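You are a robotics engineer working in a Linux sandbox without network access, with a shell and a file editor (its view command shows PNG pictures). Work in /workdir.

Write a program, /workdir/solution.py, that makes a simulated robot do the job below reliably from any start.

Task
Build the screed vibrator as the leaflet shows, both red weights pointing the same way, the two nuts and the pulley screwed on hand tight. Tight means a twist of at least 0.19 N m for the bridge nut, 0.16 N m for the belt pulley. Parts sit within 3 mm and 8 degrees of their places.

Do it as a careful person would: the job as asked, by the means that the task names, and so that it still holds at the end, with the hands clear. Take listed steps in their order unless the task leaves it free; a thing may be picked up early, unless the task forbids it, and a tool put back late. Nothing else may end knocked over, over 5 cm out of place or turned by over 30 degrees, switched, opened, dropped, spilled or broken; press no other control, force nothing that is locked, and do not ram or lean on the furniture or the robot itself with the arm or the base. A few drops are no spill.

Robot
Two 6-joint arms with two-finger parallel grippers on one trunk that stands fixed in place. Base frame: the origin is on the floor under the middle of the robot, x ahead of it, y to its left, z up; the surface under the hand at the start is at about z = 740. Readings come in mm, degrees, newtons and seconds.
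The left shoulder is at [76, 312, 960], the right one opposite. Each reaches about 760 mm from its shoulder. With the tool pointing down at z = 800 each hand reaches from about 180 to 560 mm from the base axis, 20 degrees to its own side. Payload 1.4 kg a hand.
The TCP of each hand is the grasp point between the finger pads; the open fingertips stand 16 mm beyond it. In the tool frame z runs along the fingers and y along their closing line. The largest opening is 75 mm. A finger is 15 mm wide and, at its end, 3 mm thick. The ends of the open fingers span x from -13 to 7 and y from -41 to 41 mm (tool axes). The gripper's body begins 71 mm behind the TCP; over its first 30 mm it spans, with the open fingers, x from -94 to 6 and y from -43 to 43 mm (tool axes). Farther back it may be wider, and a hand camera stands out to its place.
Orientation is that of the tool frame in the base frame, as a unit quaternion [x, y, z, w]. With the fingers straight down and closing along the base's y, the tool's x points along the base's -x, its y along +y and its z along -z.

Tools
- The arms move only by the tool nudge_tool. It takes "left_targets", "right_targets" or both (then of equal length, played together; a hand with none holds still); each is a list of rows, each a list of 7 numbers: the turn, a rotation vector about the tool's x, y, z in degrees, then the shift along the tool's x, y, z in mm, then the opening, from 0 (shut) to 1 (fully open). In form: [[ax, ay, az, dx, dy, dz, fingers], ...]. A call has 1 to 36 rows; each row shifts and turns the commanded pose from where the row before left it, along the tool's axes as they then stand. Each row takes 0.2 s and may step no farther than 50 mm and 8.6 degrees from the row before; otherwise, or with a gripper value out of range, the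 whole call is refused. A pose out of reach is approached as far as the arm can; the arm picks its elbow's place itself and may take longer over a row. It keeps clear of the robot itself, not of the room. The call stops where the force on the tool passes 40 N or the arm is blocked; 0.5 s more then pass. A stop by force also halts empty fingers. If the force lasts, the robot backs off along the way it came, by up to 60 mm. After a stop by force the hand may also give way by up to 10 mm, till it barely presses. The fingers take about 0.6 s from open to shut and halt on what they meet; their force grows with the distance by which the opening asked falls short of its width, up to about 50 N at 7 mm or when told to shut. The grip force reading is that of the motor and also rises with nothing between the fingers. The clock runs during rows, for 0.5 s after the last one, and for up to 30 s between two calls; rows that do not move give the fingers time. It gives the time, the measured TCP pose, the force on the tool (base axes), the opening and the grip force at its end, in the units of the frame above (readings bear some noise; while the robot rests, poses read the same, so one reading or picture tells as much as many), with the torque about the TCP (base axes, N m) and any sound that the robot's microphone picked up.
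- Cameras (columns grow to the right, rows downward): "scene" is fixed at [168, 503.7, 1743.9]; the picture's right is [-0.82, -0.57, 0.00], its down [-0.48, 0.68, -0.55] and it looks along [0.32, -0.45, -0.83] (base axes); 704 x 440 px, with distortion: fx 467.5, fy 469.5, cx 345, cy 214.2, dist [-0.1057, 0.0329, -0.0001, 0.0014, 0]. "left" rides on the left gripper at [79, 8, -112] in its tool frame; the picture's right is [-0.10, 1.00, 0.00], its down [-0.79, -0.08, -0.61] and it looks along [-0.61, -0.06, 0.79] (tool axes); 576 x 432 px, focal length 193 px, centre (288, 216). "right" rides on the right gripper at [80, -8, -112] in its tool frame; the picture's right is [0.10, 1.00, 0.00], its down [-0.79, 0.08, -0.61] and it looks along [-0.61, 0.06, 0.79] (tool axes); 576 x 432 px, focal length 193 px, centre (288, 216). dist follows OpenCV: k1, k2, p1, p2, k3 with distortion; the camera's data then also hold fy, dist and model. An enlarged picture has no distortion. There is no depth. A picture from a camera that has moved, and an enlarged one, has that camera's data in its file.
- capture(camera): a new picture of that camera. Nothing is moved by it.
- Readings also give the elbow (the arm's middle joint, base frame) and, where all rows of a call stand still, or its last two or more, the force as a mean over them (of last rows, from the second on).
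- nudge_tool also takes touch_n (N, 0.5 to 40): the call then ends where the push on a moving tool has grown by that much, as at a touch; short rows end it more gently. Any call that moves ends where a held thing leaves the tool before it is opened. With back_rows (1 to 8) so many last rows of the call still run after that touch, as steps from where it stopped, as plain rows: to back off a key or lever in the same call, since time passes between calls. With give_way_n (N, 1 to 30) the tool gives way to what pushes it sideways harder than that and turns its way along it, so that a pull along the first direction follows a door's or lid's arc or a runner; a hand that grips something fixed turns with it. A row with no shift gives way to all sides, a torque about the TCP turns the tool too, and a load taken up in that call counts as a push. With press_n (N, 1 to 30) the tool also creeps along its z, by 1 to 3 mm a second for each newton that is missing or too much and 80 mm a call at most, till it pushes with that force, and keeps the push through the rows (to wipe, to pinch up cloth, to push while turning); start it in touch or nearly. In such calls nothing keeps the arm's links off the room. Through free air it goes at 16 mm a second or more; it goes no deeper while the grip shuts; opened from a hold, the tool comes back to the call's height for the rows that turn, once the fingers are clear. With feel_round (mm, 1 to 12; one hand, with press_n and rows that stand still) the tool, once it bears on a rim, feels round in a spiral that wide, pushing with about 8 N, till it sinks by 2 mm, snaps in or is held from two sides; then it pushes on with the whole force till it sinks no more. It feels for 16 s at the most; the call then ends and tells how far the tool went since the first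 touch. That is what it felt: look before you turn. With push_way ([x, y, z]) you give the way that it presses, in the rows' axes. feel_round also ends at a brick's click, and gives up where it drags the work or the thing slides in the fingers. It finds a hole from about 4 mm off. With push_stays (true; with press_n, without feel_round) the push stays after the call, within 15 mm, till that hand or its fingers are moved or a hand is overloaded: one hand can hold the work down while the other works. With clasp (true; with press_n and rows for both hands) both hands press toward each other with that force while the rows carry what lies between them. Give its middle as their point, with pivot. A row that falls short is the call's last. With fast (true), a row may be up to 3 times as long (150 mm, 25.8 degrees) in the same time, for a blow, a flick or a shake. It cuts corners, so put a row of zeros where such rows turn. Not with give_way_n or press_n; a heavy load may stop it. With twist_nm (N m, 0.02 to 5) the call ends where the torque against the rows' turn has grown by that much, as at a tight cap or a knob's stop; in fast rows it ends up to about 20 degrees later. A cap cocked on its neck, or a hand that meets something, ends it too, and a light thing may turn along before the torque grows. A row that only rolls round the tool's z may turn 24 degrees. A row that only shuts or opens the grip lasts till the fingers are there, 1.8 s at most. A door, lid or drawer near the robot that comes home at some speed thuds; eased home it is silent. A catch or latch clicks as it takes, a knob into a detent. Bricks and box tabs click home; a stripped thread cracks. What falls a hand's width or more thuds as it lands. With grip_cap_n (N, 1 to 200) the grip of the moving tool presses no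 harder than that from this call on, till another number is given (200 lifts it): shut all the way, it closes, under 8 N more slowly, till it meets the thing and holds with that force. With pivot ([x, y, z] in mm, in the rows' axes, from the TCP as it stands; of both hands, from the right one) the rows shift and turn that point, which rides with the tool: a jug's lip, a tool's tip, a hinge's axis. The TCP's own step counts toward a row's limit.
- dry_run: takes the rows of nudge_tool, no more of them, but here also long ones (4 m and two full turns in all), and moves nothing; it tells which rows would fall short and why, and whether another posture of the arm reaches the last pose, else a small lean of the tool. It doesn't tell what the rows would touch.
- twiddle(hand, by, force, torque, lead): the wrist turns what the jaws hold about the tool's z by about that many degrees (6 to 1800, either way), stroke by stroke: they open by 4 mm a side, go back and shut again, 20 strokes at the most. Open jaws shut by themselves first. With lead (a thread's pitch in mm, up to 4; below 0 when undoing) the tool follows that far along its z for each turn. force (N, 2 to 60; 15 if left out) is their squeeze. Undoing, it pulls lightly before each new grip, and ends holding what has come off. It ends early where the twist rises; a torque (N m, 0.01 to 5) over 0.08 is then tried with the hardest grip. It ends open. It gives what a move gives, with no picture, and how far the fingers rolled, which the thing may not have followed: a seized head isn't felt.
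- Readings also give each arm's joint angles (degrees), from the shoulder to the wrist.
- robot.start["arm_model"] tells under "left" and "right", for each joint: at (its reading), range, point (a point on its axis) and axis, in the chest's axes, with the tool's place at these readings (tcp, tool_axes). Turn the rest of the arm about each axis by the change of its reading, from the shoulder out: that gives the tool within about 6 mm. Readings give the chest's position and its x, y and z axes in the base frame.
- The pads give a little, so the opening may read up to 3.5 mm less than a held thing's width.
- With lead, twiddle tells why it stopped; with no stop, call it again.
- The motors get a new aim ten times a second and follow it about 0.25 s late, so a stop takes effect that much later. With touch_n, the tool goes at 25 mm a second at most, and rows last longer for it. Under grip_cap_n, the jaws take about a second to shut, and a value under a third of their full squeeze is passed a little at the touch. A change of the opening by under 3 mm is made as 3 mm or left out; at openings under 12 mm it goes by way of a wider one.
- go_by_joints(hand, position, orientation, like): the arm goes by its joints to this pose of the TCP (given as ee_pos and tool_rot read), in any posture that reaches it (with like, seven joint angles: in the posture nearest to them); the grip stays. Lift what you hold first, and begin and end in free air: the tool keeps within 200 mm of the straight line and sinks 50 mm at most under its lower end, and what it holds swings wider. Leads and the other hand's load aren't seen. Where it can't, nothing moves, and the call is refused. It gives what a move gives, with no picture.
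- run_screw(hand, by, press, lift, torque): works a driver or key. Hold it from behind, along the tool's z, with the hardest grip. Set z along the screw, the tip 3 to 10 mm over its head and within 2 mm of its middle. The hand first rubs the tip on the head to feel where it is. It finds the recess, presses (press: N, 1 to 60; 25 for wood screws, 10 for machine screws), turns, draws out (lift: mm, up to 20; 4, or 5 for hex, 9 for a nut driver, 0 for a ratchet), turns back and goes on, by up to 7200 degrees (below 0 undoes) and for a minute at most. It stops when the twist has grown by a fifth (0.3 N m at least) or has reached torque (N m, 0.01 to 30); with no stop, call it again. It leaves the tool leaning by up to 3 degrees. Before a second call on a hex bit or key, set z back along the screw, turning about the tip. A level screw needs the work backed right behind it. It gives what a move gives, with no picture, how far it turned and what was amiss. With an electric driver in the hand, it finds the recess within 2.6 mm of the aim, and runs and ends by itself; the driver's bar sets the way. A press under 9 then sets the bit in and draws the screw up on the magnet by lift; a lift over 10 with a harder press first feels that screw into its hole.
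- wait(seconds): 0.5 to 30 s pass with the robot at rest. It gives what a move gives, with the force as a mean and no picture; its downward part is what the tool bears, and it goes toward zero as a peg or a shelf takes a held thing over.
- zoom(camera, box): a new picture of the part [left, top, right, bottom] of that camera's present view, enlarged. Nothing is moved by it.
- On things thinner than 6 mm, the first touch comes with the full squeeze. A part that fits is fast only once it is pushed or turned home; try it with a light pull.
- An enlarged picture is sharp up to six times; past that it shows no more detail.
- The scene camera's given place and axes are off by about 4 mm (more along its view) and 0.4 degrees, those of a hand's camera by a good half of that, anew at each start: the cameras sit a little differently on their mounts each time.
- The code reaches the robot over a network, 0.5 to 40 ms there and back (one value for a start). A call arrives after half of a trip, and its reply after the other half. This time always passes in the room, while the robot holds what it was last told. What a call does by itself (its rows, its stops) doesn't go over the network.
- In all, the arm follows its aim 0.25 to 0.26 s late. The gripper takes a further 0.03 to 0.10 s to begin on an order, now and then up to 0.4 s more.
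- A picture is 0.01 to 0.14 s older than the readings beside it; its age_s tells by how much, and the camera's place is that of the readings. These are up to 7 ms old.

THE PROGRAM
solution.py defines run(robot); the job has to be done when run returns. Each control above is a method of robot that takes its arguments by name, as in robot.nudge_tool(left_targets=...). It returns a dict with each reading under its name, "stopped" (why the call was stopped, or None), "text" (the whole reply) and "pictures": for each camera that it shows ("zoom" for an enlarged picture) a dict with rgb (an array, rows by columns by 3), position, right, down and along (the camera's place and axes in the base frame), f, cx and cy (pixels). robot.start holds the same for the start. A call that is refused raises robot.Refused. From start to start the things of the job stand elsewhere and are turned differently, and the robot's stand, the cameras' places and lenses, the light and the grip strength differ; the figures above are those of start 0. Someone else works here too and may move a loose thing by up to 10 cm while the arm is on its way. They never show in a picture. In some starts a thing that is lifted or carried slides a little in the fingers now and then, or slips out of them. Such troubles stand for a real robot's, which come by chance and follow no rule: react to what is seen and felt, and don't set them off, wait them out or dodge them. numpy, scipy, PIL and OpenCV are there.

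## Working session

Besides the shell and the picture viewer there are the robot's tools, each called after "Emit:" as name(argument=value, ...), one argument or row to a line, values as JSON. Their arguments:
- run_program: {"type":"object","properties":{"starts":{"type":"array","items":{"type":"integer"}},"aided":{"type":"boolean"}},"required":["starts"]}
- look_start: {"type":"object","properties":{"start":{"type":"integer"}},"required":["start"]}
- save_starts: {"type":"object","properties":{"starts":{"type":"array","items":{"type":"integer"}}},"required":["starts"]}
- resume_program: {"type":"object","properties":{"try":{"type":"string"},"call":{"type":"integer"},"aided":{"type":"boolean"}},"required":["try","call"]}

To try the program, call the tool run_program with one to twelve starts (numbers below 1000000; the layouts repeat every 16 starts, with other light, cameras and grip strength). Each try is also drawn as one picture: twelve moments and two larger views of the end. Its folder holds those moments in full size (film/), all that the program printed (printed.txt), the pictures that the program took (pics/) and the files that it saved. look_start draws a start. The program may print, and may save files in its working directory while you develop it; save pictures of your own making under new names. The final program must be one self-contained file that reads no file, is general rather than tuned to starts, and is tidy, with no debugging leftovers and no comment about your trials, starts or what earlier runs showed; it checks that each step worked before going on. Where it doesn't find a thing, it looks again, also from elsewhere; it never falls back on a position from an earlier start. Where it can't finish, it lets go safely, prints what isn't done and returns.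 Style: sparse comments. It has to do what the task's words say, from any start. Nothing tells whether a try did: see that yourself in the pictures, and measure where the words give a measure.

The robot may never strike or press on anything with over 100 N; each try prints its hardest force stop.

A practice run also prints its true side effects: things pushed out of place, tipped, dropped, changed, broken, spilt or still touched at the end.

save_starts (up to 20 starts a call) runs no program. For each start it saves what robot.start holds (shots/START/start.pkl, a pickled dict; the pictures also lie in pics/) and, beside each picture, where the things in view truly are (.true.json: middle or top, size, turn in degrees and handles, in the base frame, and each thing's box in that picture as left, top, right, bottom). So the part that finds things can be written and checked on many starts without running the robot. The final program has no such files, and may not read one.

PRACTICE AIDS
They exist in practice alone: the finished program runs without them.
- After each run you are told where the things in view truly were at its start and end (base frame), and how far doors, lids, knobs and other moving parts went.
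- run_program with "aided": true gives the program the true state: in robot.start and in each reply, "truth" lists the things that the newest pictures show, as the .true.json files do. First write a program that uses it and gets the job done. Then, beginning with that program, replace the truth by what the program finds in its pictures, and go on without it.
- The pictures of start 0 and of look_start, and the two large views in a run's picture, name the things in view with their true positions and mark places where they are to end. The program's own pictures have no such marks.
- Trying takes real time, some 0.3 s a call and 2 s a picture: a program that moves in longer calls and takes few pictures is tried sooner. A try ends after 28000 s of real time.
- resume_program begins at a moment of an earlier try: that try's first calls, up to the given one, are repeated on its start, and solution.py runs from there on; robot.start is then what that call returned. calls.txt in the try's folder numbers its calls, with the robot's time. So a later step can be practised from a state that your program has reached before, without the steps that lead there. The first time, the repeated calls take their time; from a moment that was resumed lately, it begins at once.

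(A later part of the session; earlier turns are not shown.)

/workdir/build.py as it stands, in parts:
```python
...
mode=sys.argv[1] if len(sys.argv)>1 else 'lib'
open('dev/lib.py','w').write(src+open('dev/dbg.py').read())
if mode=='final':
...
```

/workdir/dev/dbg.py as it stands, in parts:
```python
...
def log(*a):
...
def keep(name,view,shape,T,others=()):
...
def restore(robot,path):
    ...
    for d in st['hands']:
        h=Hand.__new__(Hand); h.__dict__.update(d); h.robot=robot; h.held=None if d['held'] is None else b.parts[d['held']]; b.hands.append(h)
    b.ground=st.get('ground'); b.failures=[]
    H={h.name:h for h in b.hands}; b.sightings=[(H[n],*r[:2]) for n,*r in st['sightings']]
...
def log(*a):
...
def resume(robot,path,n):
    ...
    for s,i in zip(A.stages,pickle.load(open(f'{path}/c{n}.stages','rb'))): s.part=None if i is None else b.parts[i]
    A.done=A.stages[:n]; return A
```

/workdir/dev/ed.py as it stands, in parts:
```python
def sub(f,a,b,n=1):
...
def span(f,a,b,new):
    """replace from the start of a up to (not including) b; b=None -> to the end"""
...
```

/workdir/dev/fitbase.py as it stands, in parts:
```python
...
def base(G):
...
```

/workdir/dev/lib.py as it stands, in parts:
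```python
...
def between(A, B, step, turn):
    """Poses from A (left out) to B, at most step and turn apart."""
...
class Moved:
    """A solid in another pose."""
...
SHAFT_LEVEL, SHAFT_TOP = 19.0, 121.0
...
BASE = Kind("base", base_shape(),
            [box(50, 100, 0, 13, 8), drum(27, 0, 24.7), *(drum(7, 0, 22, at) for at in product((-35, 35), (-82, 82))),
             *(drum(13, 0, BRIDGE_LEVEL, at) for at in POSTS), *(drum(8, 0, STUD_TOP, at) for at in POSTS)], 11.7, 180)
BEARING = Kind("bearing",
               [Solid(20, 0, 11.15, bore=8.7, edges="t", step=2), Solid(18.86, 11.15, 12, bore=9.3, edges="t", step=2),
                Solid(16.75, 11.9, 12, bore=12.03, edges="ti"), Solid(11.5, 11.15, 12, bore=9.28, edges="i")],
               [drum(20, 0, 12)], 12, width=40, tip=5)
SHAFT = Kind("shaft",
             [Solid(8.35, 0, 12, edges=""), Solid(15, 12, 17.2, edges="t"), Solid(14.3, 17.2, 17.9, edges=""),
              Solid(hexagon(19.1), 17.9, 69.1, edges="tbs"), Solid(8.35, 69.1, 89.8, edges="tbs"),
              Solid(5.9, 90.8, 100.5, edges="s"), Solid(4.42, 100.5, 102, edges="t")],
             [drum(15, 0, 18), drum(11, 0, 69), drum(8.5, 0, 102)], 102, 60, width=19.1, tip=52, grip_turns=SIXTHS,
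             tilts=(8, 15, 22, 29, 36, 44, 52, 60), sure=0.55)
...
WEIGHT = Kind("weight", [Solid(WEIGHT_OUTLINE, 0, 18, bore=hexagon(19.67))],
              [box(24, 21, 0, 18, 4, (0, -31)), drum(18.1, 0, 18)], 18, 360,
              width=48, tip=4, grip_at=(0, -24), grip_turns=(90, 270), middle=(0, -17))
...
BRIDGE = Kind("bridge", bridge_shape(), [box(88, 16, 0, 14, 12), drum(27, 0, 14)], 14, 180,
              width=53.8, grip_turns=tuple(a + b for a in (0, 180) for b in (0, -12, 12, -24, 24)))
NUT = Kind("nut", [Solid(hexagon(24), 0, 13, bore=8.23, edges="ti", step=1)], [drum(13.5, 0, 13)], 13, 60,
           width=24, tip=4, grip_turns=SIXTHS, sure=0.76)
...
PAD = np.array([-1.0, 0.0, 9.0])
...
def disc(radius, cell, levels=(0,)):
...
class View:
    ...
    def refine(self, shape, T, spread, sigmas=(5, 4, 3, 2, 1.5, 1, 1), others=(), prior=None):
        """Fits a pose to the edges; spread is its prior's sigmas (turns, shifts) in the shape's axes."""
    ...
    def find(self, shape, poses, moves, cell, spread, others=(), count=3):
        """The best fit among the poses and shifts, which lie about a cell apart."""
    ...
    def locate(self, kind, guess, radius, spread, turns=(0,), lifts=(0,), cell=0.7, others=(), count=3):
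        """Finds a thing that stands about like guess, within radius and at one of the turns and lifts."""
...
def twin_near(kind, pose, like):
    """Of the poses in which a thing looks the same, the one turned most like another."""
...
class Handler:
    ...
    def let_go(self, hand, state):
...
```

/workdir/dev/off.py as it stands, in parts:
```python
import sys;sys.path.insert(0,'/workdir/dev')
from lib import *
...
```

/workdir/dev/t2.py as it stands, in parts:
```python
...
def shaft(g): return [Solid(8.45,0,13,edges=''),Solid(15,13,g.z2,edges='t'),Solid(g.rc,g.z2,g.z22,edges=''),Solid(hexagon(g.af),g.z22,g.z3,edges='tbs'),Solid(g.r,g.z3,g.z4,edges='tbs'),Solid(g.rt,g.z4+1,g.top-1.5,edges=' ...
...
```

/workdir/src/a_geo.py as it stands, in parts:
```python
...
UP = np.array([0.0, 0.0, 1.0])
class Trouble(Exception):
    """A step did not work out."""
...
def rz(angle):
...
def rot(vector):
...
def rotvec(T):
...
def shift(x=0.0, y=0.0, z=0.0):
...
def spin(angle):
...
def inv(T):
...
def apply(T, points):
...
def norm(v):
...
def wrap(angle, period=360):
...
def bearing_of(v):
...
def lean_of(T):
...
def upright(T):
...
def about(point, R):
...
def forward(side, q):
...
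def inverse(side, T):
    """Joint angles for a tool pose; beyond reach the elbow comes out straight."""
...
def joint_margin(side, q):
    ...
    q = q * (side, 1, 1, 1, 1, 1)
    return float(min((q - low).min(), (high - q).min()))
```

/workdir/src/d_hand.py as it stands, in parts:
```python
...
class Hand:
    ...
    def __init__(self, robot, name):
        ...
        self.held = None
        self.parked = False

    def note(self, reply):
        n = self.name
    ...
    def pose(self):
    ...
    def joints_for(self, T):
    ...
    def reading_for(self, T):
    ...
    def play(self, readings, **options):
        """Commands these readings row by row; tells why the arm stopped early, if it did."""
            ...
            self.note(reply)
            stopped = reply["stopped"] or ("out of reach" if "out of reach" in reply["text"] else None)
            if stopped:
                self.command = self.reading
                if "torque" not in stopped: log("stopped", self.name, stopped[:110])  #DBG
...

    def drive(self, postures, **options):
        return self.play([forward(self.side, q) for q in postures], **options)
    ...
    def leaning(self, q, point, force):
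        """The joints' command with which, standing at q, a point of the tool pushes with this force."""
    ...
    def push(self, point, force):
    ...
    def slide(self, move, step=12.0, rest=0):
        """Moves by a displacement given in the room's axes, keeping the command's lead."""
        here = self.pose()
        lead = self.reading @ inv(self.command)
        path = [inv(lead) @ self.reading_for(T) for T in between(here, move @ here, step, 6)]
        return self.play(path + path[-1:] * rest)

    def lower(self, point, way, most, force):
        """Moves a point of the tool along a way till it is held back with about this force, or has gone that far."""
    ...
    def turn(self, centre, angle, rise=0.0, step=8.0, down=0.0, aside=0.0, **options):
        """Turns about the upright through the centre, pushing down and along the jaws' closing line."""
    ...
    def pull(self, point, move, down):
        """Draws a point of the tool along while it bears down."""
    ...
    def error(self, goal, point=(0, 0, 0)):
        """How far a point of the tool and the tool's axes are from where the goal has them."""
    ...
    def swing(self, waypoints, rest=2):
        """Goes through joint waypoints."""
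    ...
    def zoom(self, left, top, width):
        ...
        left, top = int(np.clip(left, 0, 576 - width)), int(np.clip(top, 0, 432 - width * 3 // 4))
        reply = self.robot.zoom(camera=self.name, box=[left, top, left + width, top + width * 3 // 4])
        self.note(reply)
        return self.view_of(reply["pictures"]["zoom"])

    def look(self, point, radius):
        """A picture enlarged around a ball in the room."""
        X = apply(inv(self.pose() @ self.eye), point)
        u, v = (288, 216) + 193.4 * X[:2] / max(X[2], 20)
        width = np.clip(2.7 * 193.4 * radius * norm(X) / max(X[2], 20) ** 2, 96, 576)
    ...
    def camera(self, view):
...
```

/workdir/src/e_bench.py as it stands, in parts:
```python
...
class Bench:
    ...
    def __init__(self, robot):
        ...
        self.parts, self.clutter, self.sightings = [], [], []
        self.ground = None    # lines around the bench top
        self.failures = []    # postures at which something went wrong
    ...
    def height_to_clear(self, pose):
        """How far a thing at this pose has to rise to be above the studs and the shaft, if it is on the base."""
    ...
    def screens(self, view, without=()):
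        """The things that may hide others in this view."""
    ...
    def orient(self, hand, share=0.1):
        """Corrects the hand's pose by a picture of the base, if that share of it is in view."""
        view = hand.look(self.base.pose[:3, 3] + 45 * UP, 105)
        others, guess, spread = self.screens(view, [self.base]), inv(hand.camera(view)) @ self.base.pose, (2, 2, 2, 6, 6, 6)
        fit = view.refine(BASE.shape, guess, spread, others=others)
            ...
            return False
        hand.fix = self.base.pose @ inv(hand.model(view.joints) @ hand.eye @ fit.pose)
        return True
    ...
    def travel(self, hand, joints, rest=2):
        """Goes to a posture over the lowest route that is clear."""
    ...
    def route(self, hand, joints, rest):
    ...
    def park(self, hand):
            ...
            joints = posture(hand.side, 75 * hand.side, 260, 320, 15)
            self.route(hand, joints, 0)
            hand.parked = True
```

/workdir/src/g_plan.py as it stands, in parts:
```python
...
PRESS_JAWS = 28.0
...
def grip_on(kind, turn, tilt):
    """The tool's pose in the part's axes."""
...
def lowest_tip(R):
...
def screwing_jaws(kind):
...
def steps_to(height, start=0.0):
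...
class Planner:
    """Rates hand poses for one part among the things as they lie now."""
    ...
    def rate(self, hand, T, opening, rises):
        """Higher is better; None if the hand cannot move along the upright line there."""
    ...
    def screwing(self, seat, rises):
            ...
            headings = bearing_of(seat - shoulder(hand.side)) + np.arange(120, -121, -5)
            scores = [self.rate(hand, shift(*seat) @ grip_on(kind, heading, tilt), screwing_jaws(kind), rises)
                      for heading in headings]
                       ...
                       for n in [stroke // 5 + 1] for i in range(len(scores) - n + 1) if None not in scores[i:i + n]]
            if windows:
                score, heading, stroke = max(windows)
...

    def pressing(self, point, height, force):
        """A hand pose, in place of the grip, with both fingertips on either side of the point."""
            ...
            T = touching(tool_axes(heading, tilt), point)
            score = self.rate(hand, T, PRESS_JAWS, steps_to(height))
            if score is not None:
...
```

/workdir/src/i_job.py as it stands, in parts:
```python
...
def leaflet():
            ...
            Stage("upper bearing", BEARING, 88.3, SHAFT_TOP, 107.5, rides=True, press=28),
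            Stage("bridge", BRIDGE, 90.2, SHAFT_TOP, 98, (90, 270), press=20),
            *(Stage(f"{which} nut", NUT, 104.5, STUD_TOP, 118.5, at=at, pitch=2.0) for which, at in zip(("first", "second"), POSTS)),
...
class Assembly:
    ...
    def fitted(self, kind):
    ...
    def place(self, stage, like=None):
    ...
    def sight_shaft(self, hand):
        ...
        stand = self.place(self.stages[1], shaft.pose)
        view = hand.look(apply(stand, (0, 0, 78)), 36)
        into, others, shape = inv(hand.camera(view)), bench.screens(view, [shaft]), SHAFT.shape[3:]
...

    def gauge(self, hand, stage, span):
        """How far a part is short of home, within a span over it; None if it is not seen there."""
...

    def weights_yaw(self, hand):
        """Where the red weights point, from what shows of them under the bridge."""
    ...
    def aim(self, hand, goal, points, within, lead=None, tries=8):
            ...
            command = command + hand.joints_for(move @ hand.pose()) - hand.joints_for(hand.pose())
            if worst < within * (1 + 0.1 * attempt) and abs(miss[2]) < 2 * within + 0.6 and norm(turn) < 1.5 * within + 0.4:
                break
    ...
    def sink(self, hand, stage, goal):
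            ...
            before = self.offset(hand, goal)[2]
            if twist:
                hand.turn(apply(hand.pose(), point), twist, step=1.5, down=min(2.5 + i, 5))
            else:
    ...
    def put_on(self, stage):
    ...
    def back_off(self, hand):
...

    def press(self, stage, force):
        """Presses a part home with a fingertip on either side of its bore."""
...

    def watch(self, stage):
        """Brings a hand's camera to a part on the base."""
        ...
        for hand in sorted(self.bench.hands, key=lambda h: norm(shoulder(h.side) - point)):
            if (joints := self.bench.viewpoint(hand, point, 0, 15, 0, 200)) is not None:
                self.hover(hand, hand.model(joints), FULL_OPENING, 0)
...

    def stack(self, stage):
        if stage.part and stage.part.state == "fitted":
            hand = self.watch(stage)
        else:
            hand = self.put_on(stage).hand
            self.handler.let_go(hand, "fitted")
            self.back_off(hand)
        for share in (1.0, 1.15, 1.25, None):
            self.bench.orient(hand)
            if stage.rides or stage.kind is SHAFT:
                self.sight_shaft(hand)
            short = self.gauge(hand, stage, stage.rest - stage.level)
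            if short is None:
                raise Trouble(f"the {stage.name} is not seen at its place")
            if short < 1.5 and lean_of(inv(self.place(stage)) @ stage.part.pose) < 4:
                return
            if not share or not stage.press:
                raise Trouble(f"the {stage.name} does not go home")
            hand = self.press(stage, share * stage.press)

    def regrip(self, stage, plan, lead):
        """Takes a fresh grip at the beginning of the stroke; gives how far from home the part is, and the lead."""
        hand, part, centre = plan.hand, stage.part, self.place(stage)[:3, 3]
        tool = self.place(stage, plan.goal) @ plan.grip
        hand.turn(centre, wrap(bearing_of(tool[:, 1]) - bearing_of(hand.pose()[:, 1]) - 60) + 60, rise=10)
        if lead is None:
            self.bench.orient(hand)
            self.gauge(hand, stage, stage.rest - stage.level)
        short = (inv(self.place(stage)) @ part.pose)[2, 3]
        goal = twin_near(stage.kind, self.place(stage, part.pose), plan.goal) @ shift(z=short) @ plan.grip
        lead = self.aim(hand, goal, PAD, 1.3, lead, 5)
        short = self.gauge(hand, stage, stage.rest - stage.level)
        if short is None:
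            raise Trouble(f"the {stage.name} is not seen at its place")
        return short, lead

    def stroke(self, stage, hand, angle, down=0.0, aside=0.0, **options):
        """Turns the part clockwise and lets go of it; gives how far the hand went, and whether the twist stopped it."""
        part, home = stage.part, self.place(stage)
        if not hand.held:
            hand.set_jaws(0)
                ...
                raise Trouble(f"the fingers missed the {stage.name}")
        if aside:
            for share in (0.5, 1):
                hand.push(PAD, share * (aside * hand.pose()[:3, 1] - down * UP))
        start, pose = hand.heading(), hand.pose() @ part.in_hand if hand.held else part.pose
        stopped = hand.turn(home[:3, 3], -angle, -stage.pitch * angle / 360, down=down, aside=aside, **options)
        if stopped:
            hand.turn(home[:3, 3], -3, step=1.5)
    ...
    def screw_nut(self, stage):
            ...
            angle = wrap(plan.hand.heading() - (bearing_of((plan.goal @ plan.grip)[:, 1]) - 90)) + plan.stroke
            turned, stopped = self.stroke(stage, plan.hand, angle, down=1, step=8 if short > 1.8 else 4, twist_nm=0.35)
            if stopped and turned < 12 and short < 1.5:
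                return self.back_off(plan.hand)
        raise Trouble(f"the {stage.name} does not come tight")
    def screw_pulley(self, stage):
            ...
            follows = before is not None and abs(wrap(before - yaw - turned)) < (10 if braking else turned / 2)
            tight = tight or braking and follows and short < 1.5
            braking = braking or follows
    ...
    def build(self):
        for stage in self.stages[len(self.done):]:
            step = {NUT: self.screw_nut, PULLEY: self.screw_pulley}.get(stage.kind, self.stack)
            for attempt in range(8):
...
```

View /workdir/runs/046_start3/film.png

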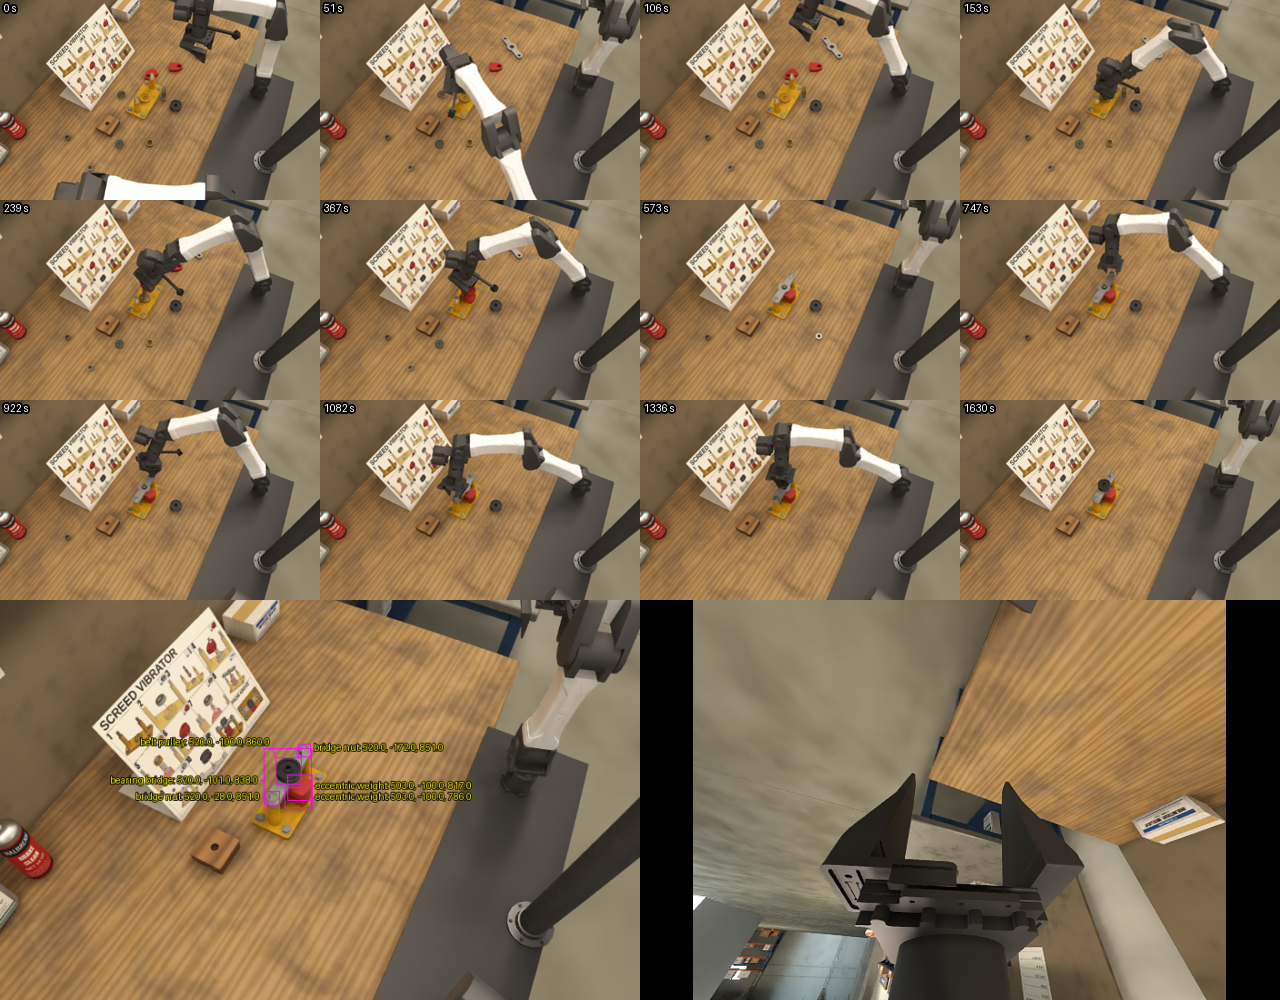

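```bash
cd /workdir; cp -r src /tmp/src_046; cat > /tmp/e1.py <<'E'
import sys; sys.path.insert(0,'/workdir/dev')
from ed import *
# joint ends
sub('src/a_geo.py','''    return float(min((q - low).min(), (high - q).min()))
''','''    return float(min((q - low).min(), (high - q).min()))


def reachable(side, T):
    """The pose itself, or one near it that keeps the joints off their ends."""
    q = inverse(side, T)
    allowed = np.clip(q, (-145, -86, 17, -87, -87, -117), (145, 116, 173, 87, 87, 117))
    return T if (q == allowed).all() else forward(side, allowed)
''')
f='src/d_hand.py'
sub(f,'''        self.parked = False

    def note''','''        self.parked, self.resting = False, True

    def note''')
sub(f,'''        self.parked = False
        path = [T''','''        self.parked, self.resting = False, False
        readings = [reachable(self.side, T) for T in readings]
        path = [T''')
sub(f,'''            stopped = reply["stopped"] or ("out of reach" if "out of reach" in reply["text"] else None)
            if stopped:
''','''            if "out of reach" in reply["text"]: log("REACH", [l[:200] for l in reply["text"].split("\\n") if "out of reach" in l])  #DBG
            if stopped := reply["stopped"]:
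''')
sub(f,'''    def drive(self''','''    def rest(self):
        """Waits till the soft arm has stopped swinging."""
        for _ in range(6):
            if self.resting:
                break
            before = self.reading
            self.note(self.robot.wait(seconds=0.5))
            change = inv(before) @ self.reading
            self.resting = norm(change[:3, 3]) < 0.5 and norm(rotvec(change)) < 0.15
            if not self.resting: log("swinging", norm(change[:3, 3]), norm(rotvec(change)))  #DBG

    def drive(self''')
sub(f,'''        here = self.pose()
        return apply(goal, point) - apply(here''','''        self.rest()
        here = self.pose()
        return apply(goal, point) - apply(here''')
sub(f,'''        reply = self.robot.zoom(camera=self.name, box=[left, top, left + width, top + width * 3 // 4])
        self.note(reply)
''','''        self.rest()
        reply = self.robot.zoom(camera=self.name, box=[left, top, left + width, top + width * 3 // 4])
''')
sub(f,'''        X = apply(inv(self.pose() @ self.eye), point)
''','''        self.rest()
        X = apply(inv(self.pose() @ self.eye), point)
''')
f='src/e_bench.py'
sub(f,'''        self.ground = None ''','''        self.landmarks = []   # fitted parts that have become one with the base
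        self.ground = None ''')
span(f,'''        others, guess, spread = self.screens(view, [self.base])''','''        hand.fix = self.base.pose @ inv''','''        fixture = replace(BASE, shape=BASE.shape + [Moved(body, inv(self.base.pose) @ part.pose)
                                                    for part in self.landmarks for body in part.kind.shape])
        others, spread = self.screens(view, [self.base, *self.landmarks]), (2, 2, 2, 6, 6, 6)
        guess = inv(hand.camera(view)) @ self.base.pose
        fit = view.refine(fixture.shape, guess, spread, others=others)
        if fit.quality < 0.65:
            wider = view.locate(fixture, guess, 15, spread, (-2, 0, 2), (-5, 0, 5), 1.5, others)
            fit = wider if wider.quality > fit.quality + 0.03 else fit
        keep("orient", view, fixture.shape, fit.pose, others)  #DBG
        log("orient", fit.quality, fit.seen, (inv(guess) @ fit.pose)[:3, 3], rotvec(inv(guess) @ fit.pose))  #DBG
        correction = norm((fit.pose - guess)[:3, 3])
        if fit.quality < np.interp(correction, (4, 12), (0.5, 0.64)) or fit.seen < share:
            return False
''')
sub('dev/dbg.py',"b.failures=[]","b.failures=[]; b.landmarks=[]")
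sub('dev/dbg.py',"h.robot=robot; h.held","h.robot=robot; h.resting=False; h.held")
sub('dev/dbg.py',"A.done=A.stages[:n]; return A","A.done=A.stages[:n]; b.landmarks=[s.part for s in A.done if s.kind is BRIDGE]; return A")
f='src/g_plan.py'
span(f,'''            scores = [self.rate(hand, shift(*seat)''','''            if windows:''','''            tools = [shift(*seat) @ grip_on(kind, heading, tilt) for heading in headings]
            scores = [self.rate(hand, T, screwing_jaws(kind), (0, 15)) for T in tools]
            windows = [(min(first, *scores[i:i + n]) + stroke / 6 - 20, headings[i], stroke)
                       for stroke in range(60, 121, kind.period or 30) for n in [stroke // 5 + 1] for i in range(len(scores) - n + 1)
                       if None not in scores[i:i + n] and (first := self.rate(hand, tools[i], screwing_jaws(kind), rises)) is not None]
''')
sub(f,'def pressing(self, point, height, force):','def pressing(self, point, height, force, jaws):')
sub(f,'self.rate(hand, T, PRESS_JAWS, steps_to(height))','self.rate(hand, T, jaws, steps_to(height))')

f='src/i_job.py'
sub(f,'SHAFT_TOP, 98, (90, 270), press=20)','SHAFT_TOP, 103, (90, 270), press=20)')
span(f,'''        view = hand.look(apply(stand, (0, 0, 78)), 36)''','''    def gauge(''','''        top = [stage for stage in self.done if stage.rides and stage.kind is BEARING]
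        shape = SHAFT.shape[3:] + [Moved(body, shift(z=stage.level - SHAFT_LEVEL)) for stage in top for body in BEARING.shape]
        view = hand.look(apply(stand, (0, 0, 78)), 36)
        into, others = inv(hand.camera(view)), bench.screens(view, [shaft, *(stage.part for stage in top)])
        poses = [into @ stand @ about((0, 0, 6), rot(lean)) for lean in disc(6, 1.5)]
        moves = disc(1.5, 0.5) @ (into @ stand)[:3, :3].T
        fit = view.find(shape, poses, moves, 0.4, (2, 2, 0.1 if riders else 3, 0.5, 0.5, 0.5), others)
        if riders:
            fit = view.refine(shape, fit.pose, (6, 6, 0.1, 0.05, 0.05, 0.3), (3, 2, 1.5, 1, 1), others, prior=into @ stand)
        else:
            fits = [view.refine(shape, fit.pose @ spin(yaw), (1, 1, 4, 0.3, 0.3, 0.3), (3, 2, 1.5, 1, 1), others) for yaw in range(-24, 31, 6)]
            fit = max(fits, key=lambda f: f.quality)
        E = inv(into @ stand) @ fit.pose  #DBG
        log("shaft", fit.quality, fit.seen, E[:3, 3], rotvec(E), "top", apply(E, (0, 0, 95))[:2], "yaw", bearing_of((inv(into @ bench.base.pose) @ fit.pose)[:, 0]))  #DBG
        keep("shaft", view, shape, fit.pose, others)  #DBG
        if fit.quality < 0.4 or fit.seen < 0.1:
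            return False
        move = inv(into) @ fit.pose @ inv(shaft.pose)
        for part in (shaft, *riders):
            part.pose = move @ part.pose
        return True

    def shaft_off_axis(self):
        """The way from the shaft's end to where it would be if the shaft stood upright."""
        end = SHAFT.height * UP
        return (apply(self.place(self.stages[1]), end) - apply(self.fitted(SHAFT)[0].pose, end)) * (1, 1, 0)

''')
sub(f,'''    def weights_yaw(self, hand):''','''    def short_of_home(self, hand, stage):
        for _ in range(2):
            if (short := self.gauge(hand, stage, stage.rest - stage.level)) is not None:
                return short
            hand.slide(shift(z=4), 4)
            self.bench.orient(hand)
        raise Trouble(f"the {stage.name} is not seen at its place")

    def weights_yaw(self, hand):''')
sub(f,"abs(miss[2]) < 2 * within + 0.6 and","-6 < miss[2] < within + 1.3 and")
sub(f,'''            if twist:
                hand.turn''','''            if twist and before > enough:
                hand.turn''')
span(f,'''    def press(self, stage, force):''','''    def watch(''','''    def touch(self, part, force, jaws):
        """Sets the fingertips on top of a fitted part; gives the hand and the point between them."""
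        top = apply(part.pose, part.kind.height * UP)
        rise = max(25, self.bench.height_to_clear(shift(*top)))
        plan = Planner(self.bench, part).pressing(top, rise, force, jaws)
        if plan is None:
            raise Trouble(f"there is no room to press on the {part.kind.name}")
        hand, tip = plan.hand, lowest_tip(plan.grip[:3, :3]) * (1, 0, 1)
        self.hover(hand, plan.grip, jaws, rise)
        self.aim(hand, shift(z=7) @ plan.grip, tip, 1.0)
        hand.lower(tip, -UP, 30, 2)
        return hand, tip

    def press(self, stage, force):
        """Presses a part home with a fingertip on either side of its bore, a little against the weights' pull."""
        hand, tip = self.touch(stage.part, force, PRESS_JAWS)
        way = -UP + (0.12 * self.fitted(WEIGHT)[0].pose[:3, 1] if stage.rides else 0)
        for share in (0.2, 0.45, 0.7, 1.0, 1.0, 0.4, 0):
            hand.push(tip, share * force * way)
            log("press", share * force, apply(inv(self.bench.base.pose) @ hand.pose(), tip), hand.force)  #DBG
        self.back_off(hand)
        return hand

    def right_shaft(self):
        """The weights tip the shaft in its bearing; a fingertip on its end draws it upright."""
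        move, light_side = self.shaft_off_axis(), self.fitted(WEIGHT)[0].pose[:3, 1]
        way = (move + light_side) / norm(move + light_side)
        hand, tip = self.touch(self.fitted(SHAFT)[0], 8, 0)
        hand.push(tip, -8 * UP)
        gone = hand.lower(tip, way, norm(move) + 1, 4)
        log("right shaft", move, gone, hand.force)  #DBG
        for force in (way - 4 * UP, 0 * UP):
            hand.push(tip, force)
        self.back_off(hand)
        return hand

''')
span(f,'''    def stack(self, stage):''','''    def stroke(''','''    def stack(self, stage):
        if stage.part and stage.part.state == "fitted":
            hand = self.watch(stage)
        else:
            hand = self.put_on(stage).hand
            self.handler.let_go(hand, "fitted")
            self.back_off(hand)
        presses = 0
        for attempt in range(6):
            self.bench.orient(hand)
            if self.fitted(SHAFT):
                self.sight_shaft(hand)
            short = self.short_of_home(hand, stage)
            if short < 2.3 and lean_of(inv(self.place(stage)) @ stage.part.pose) < 4 and (presses or stage.kind is not BEARING):
                return hand
            if stage.kind is BRIDGE and short > 6 and attempt % 3 < 2:
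                hand = self.right_shaft()
            elif stage.press and presses < 3:
                hand, presses = self.press(stage, stage.press * (1 + 0.12 * presses)), presses + 1
        raise Trouble(f"the {stage.name} does not go home")

    def fit_bridge(self, stage):
        for _ in range(2):
            if not stage.part and norm(self.shaft_off_axis()) > 1.8:
                hand = self.right_shaft()
                self.bench.orient(hand)
                self.sight_shaft(hand)
        self.stack(stage)
        for fixed in (self.stages[1], *(s for s in self.stages if s.rides), stage):
            fixed.part.pose = self.place(fixed, fixed.part.pose)
        self.bench.landmarks.append(stage.part)

    def turn_back(self, stage, plan):
        tool = self.place(stage, plan.goal) @ plan.grip
        angle = wrap(bearing_of(tool[:, 1]) - bearing_of(plan.hand.pose()[:, 1]) - 60) + 60
        plan.hand.turn(self.place(stage)[:3, 3], angle, rise=10)

    def regrip(self, stage, plan, lead):
        """Brings the open jaws to the beginning of the stroke; gives how far from home the part is, and the lead."""
        hand, part = plan.hand, stage.part
        self.turn_back(stage, plan)
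        if lead is None:
            self.bench.orient(hand)
            self.gauge(hand, stage, stage.rest - stage.level)
        short = (inv(self.place(stage)) @ part.pose)[2, 3]
        goal = twin_near(stage.kind, self.place(stage, part.pose), plan.goal) @ plan.grip
        lead = self.aim(hand, shift(z=short + 1) @ goal, PAD, 1.6, lead, 5)
        short = self.short_of_home(hand, stage)
        for _ in range(5):
            miss = hand.error(shift(z=max(short, 0)) @ goal, PAD)[0][2]
            if -1.5 < miss < 3:
                break
            log("finish", miss)  #DBG
            hand.slide(shift(z=miss), 3)
        return short, lead

''')
sub(f,'''        if aside:
            for share in (0.5, 1):
''','''        if aside:
            ends = [about(home[:3, 3], rz(turn)) @ hand.pose() for turn in (0, -angle)]
            aside = max((aside, -aside), key=lambda force: min(
                joint_margin(hand.side, hand.leaning(hand.joints_for(T), PAD, force * T[:3, 1] - down * UP)) for T in ends))
            for share in (0.5, 1):
''')
sub(f,'''            if stopped and turned < 12 and short < 1.5:
                return self.back_off(plan.hand)''','''            if stopped and turned < 12 and short < 2.3:
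                self.turn_back(stage, plan)
                return self.back_off(plan.hand)''')
sub(f,"step=8 if short > 1.8 else 4","step=8 if short > 2.3 else 4")
sub(f,"tight or braking and follows and short < 1.5","tight or braking and follows and short < 2.3")
sub(f,"step = {NUT: self.screw_nut,","step = {BRIDGE: self.fit_bridge, NUT: self.screw_nut,")
E
python3 /tmp/e1.py; cat dev/t11.py; python3 build.py full; grep -n "rest" src/*.py | grep -v "resting\|stage.rest\|self.rest" | head -20
```

```text
from t10 import *
import sys
from multiprocessing import Pool
def sim(s):
    b=restore(None,RUN[s]); A=Assembly(b); out=f'{s:2} '; t0=time.time()
    if s==15: b.parts.append(Part(SPACER,shift(39,542,b.level)))
    for st in A.stages:
        out+=' | '
        try:
            for _ in range(6):
                t=time.time(); part,plan=A.handler.choose(st.kind.name,lambda p:A.finishes(st,p))
                out+=f'{plan.hand.name[0]}{plan.action[0]}{"" if part.kind.name==st.kind.name else part.kind.name}{plan.score:.0f}'+(f'({time.time()-t:.0f}s)' if time.time()-t>6 else '')+' '
                part.pose=plan.goal
                if part.kind is LYING_SHAFT and lean_of(plan.goal)>45: part.kind,part.pose=SHAFT,upright(part.pose@LAID_DOWN)
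                if plan.action=='fit': part.state='fitted'; st.part=part; break
            else: out+='LOOP'; break
            if st.kind is BEARING:
                top=apply(part.pose,(0,0,12+(16 if st.rides else 5))); p=Planner(b,part).pressing(top,max(25,b.height_to_clear(shift(*top))),28); out+=f'p{p.score:.0f}' if p else 'pNONE'
        except Trouble as e: out+=str(e); break
    return out+f' {time.time()-t0:.0f}s'
if __name__=='__main__':
    with Pool(2) as p:
        for o in p.imap(sim,[int(a) for a in sys.argv[1:]] or range(16)): print(o,flush=True)
src/a_geo.py:141:    rest = lift, elbow, pitch - lift - elbow, -np.arcsin(np.clip(M[1, 2], -1, 1)), np.arctan2(M[1, 0], M[1, 1])
src/a_geo.py:142:    return np.array([swing, *np.degrees(rest)])
src/d_hand.py:73:    def rest(self):
src/d_hand.py:100:    def slide(self, move, step=12.0, rest=0):
src/d_hand.py:105:        return self.play(path + path[-1:] * rest)
src/d_hand.py:158:    def swing(self, waypoints, rest=2):
src/d_hand.py:168:        return self.play(path + path[-1:] * rest)
src/e_bench.py:164:                hand.swing([joints], rest=3)
src/e_bench.py:210:    def travel(self, hand, joints, rest=2):
src/e_bench.py:215:        self.route(hand, joints, rest)
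src/e_bench.py:217:    def route(self, hand, joints, rest):
src/e_bench.py:246:        if hand.swing(best[1], rest):
src/f_survey.py:56:            stations = [(swing + turn, *rest) for i, swing in enumerate((-38, 0, 38, 76))
src/f_survey.py:57:                        for rest in ((260, 255, -3), (430, 275, 16))[::-1 if i % 2 else 1]]
src/f_survey.py:82:            self.bench.travel(hand, joints, rest=3)
src/h_skills.py:78:        hand.slide(shift(z=max(35, bench.height_to_clear(part.pose))), 8, rest=1)
src/i_job.py:14:    rest: float                 # from where on it may be let go
src/i_job.py:161:        """Brings points of the tool to rest where the goal has them; gives the joints' lead that did it."""
src/i_job.py:178:            raise Trouble("the hand does not come to rest at its aim")
src/i_job.py:243:        hand.slide(shift(z=max(25, self.bench.height_to_clear(shift(*tips)))), 8, rest=1)
```

```bash
cd /workdir; cat > /tmp/e2.py <<'E'
import sys; sys.path.insert(0,'/workdir/dev')
from ed import *
f='src/d_hand.py'
sub(f,'def slide(self, move, step=12.0, rest=0):','def slide(self, move, step=12.0):')
sub(f,'''        path = [inv(lead) @ self.reading_for(T) for T in between(here, move @ here, step, 6)]
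        return self.play(path + path[-1:] * rest)''','''        return self.play([inv(lead) @ self.reading_for(T) for T in between(here, move @ here, step, 6)])''')
sub(f,'def swing(self, waypoints, rest=2):','def swing(self, waypoints):')
sub(f,'return self.play(path + path[-1:] * rest)','return self.play(path + path[-1:] * 2)')
f='src/e_bench.py'
sub(f,'[joints], rest=3)','[joints])')
sub(f,'def travel(self, hand, joints, rest=2):','def travel(self, hand, joints):')
sub(f,'self.route(hand, joints, rest)','self.route(hand, joints)')
sub(f,'def route(self, hand, joints, rest):','def route(self, hand, joints):')
sub(f,'hand.swing(best[1], rest)','hand.swing(best[1])')
sub(f,'self.route(hand, joints, 0)','self.route(hand, joints)')
sub('src/f_survey.py','joints, rest=3)','joints)')
sub('src/h_skills.py',', 8, rest=1)',', 8)')
f='src/i_job.py'
sub(f,', 8, rest=1)',', 8)')
span(f,'''        for _ in range(2):
            if not stage.part and''','''        self.stack(stage)
        for fixed''','''        if not self.fitted(BRIDGE):
            self.sight_shaft(self.watch(stage))
            for _ in range(2):
                if norm(self.shaft_off_axis()) > 1.8:
                    hand = self.right_shaft()
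                    self.bench.orient(hand)
                    self.sight_shaft(hand)
''')
sub(f,'point, 0, 15, 0, 200))','point, 0, 15, 0, 130))')
sub(f,'''                return hand
            if stage.kind is BRIDGE''','''                return
            if stage.kind is BRIDGE''')
sub('dev/t11.py',',28); out',',28,PRESS_JAWS); out')
sub('dev/t11.py',"""{plan.score:.0f}'+""","""{plan.score:.0f}'+(f'/{plan.stroke}' if plan.stroke else '')+""")
E
python3 /tmp/e2.py; python3 build.py full; cd dev; time python3 t11.py
```

```text
 0  | lf21 p14 | lf30  | lf29  | lf21  | rm58 lf28  | lm55 lf31 p8 | rf20  | rf19/120  | lf21/120  | rm54 lf24/120  4s
 1  | rf21 p12 | lm61 rf31  | rf27  | rd6 rd12 rm45 rf21  | rm56 rf28  | rf30 p6 | rf23  | lm50 rf20/120  | lm39 rf9/60  | rf23/120  5s
 2  | lf21 p14 | lf29  | rm57 lf29  | lf21  | rm52 lf30  | lf31 p8 | lm46 lf24  | lf20/120  | lf17/120  | lf25/120  4s
 3  | rf18 p14 | rf30  | rf22  | rf21  | rm56 rf28  | lf28 p8 | rf24  | lm52 rf21/120  | lm38 rf19/120  | rf25/120  4s
 4  | lf21 p14 | lm55 lf31  | rm57 lf29  | lf21  | rm49 rf26  | lf25 p8 | rf20  | rf17/120  | lf21/120  | lf18/120  4s
 5  | lf21 p14 | lf31  | lf26  | lf20  | lm54 lf28  | lf29 p8 | ld13 lf20  | lf20/120  | lf12/120  | lm44 lf26/120  5s
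 6  | rf20 p14 | rdweight16 lm14 rf30  | rf28  | rf21  | rf28  | lm62 rf31 p8 | rm50 rf23  | rf19/120  | lm32 rf19/120  | rf25/120  5s
 7  | lf21 p14 | lf31  | rm57 rf29  | lf13  | rm45 lf30  | lf31 p8 | rf21  | lm49 rf19/120  | lf20/120  | rm54 lf24/120  5s
 8  | lf21 p12 | lf31  | lf27  | lf15  | rm57 lf27  | lf28 p6 | rf19  | rf19/120  | lf20/120  | rf22/120  3s
 9  | rf19 p14 | rf30  | rf27  | lm52 rf21  | rf28  | lm61 rf31 p8 | rd15 rm41 rf25  | rf21/120  | rf17/120  | rf25/120  5s
10  | rf20 p13 | rf31  | rf26  | rf21  | rm57 rf29  | lm52 rf31 p8 | rf23  | rf21/120  | rf18/120  | rf25/120  4s
11  | lf21 p14 | lf30  | lf20  | lf21  | rm58 lf30  | lf30 p8 | rm54 lf23  | lf20/120  | ld12 lf20/120  | lf21/120  4s
12  | rf21 p14 | lf30  | rf27  | lf20  | lm40 rf29  | lf30 p8 | rf23  | lm51 rf20/120  | lf18/120  | rf23/120  3s
13  | rf21 p14 | lf27  | lf29  | lf18  | rm55 rf30  | lf30 p8 | rf24  | lm50 rf20/120  | ld12 lf19/120  | rf23/120  4s
14  | lf21 p14 | lf31  | rf29  | lf12  | rf27  | rf29 p8 | rf19  | lm49 rf19/120  | lf20/120  | rm55 lf24/120  4s
15  | lf21 p14 | lf31  | lf29  | lf21  | lm55 lf28  | lf27 p8 | lf24  | lf19/120  | lf11/120  | lm51 lf26/120  4s
real	0m34.471s
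user	1m3.975s
sys	0m0.112s
```

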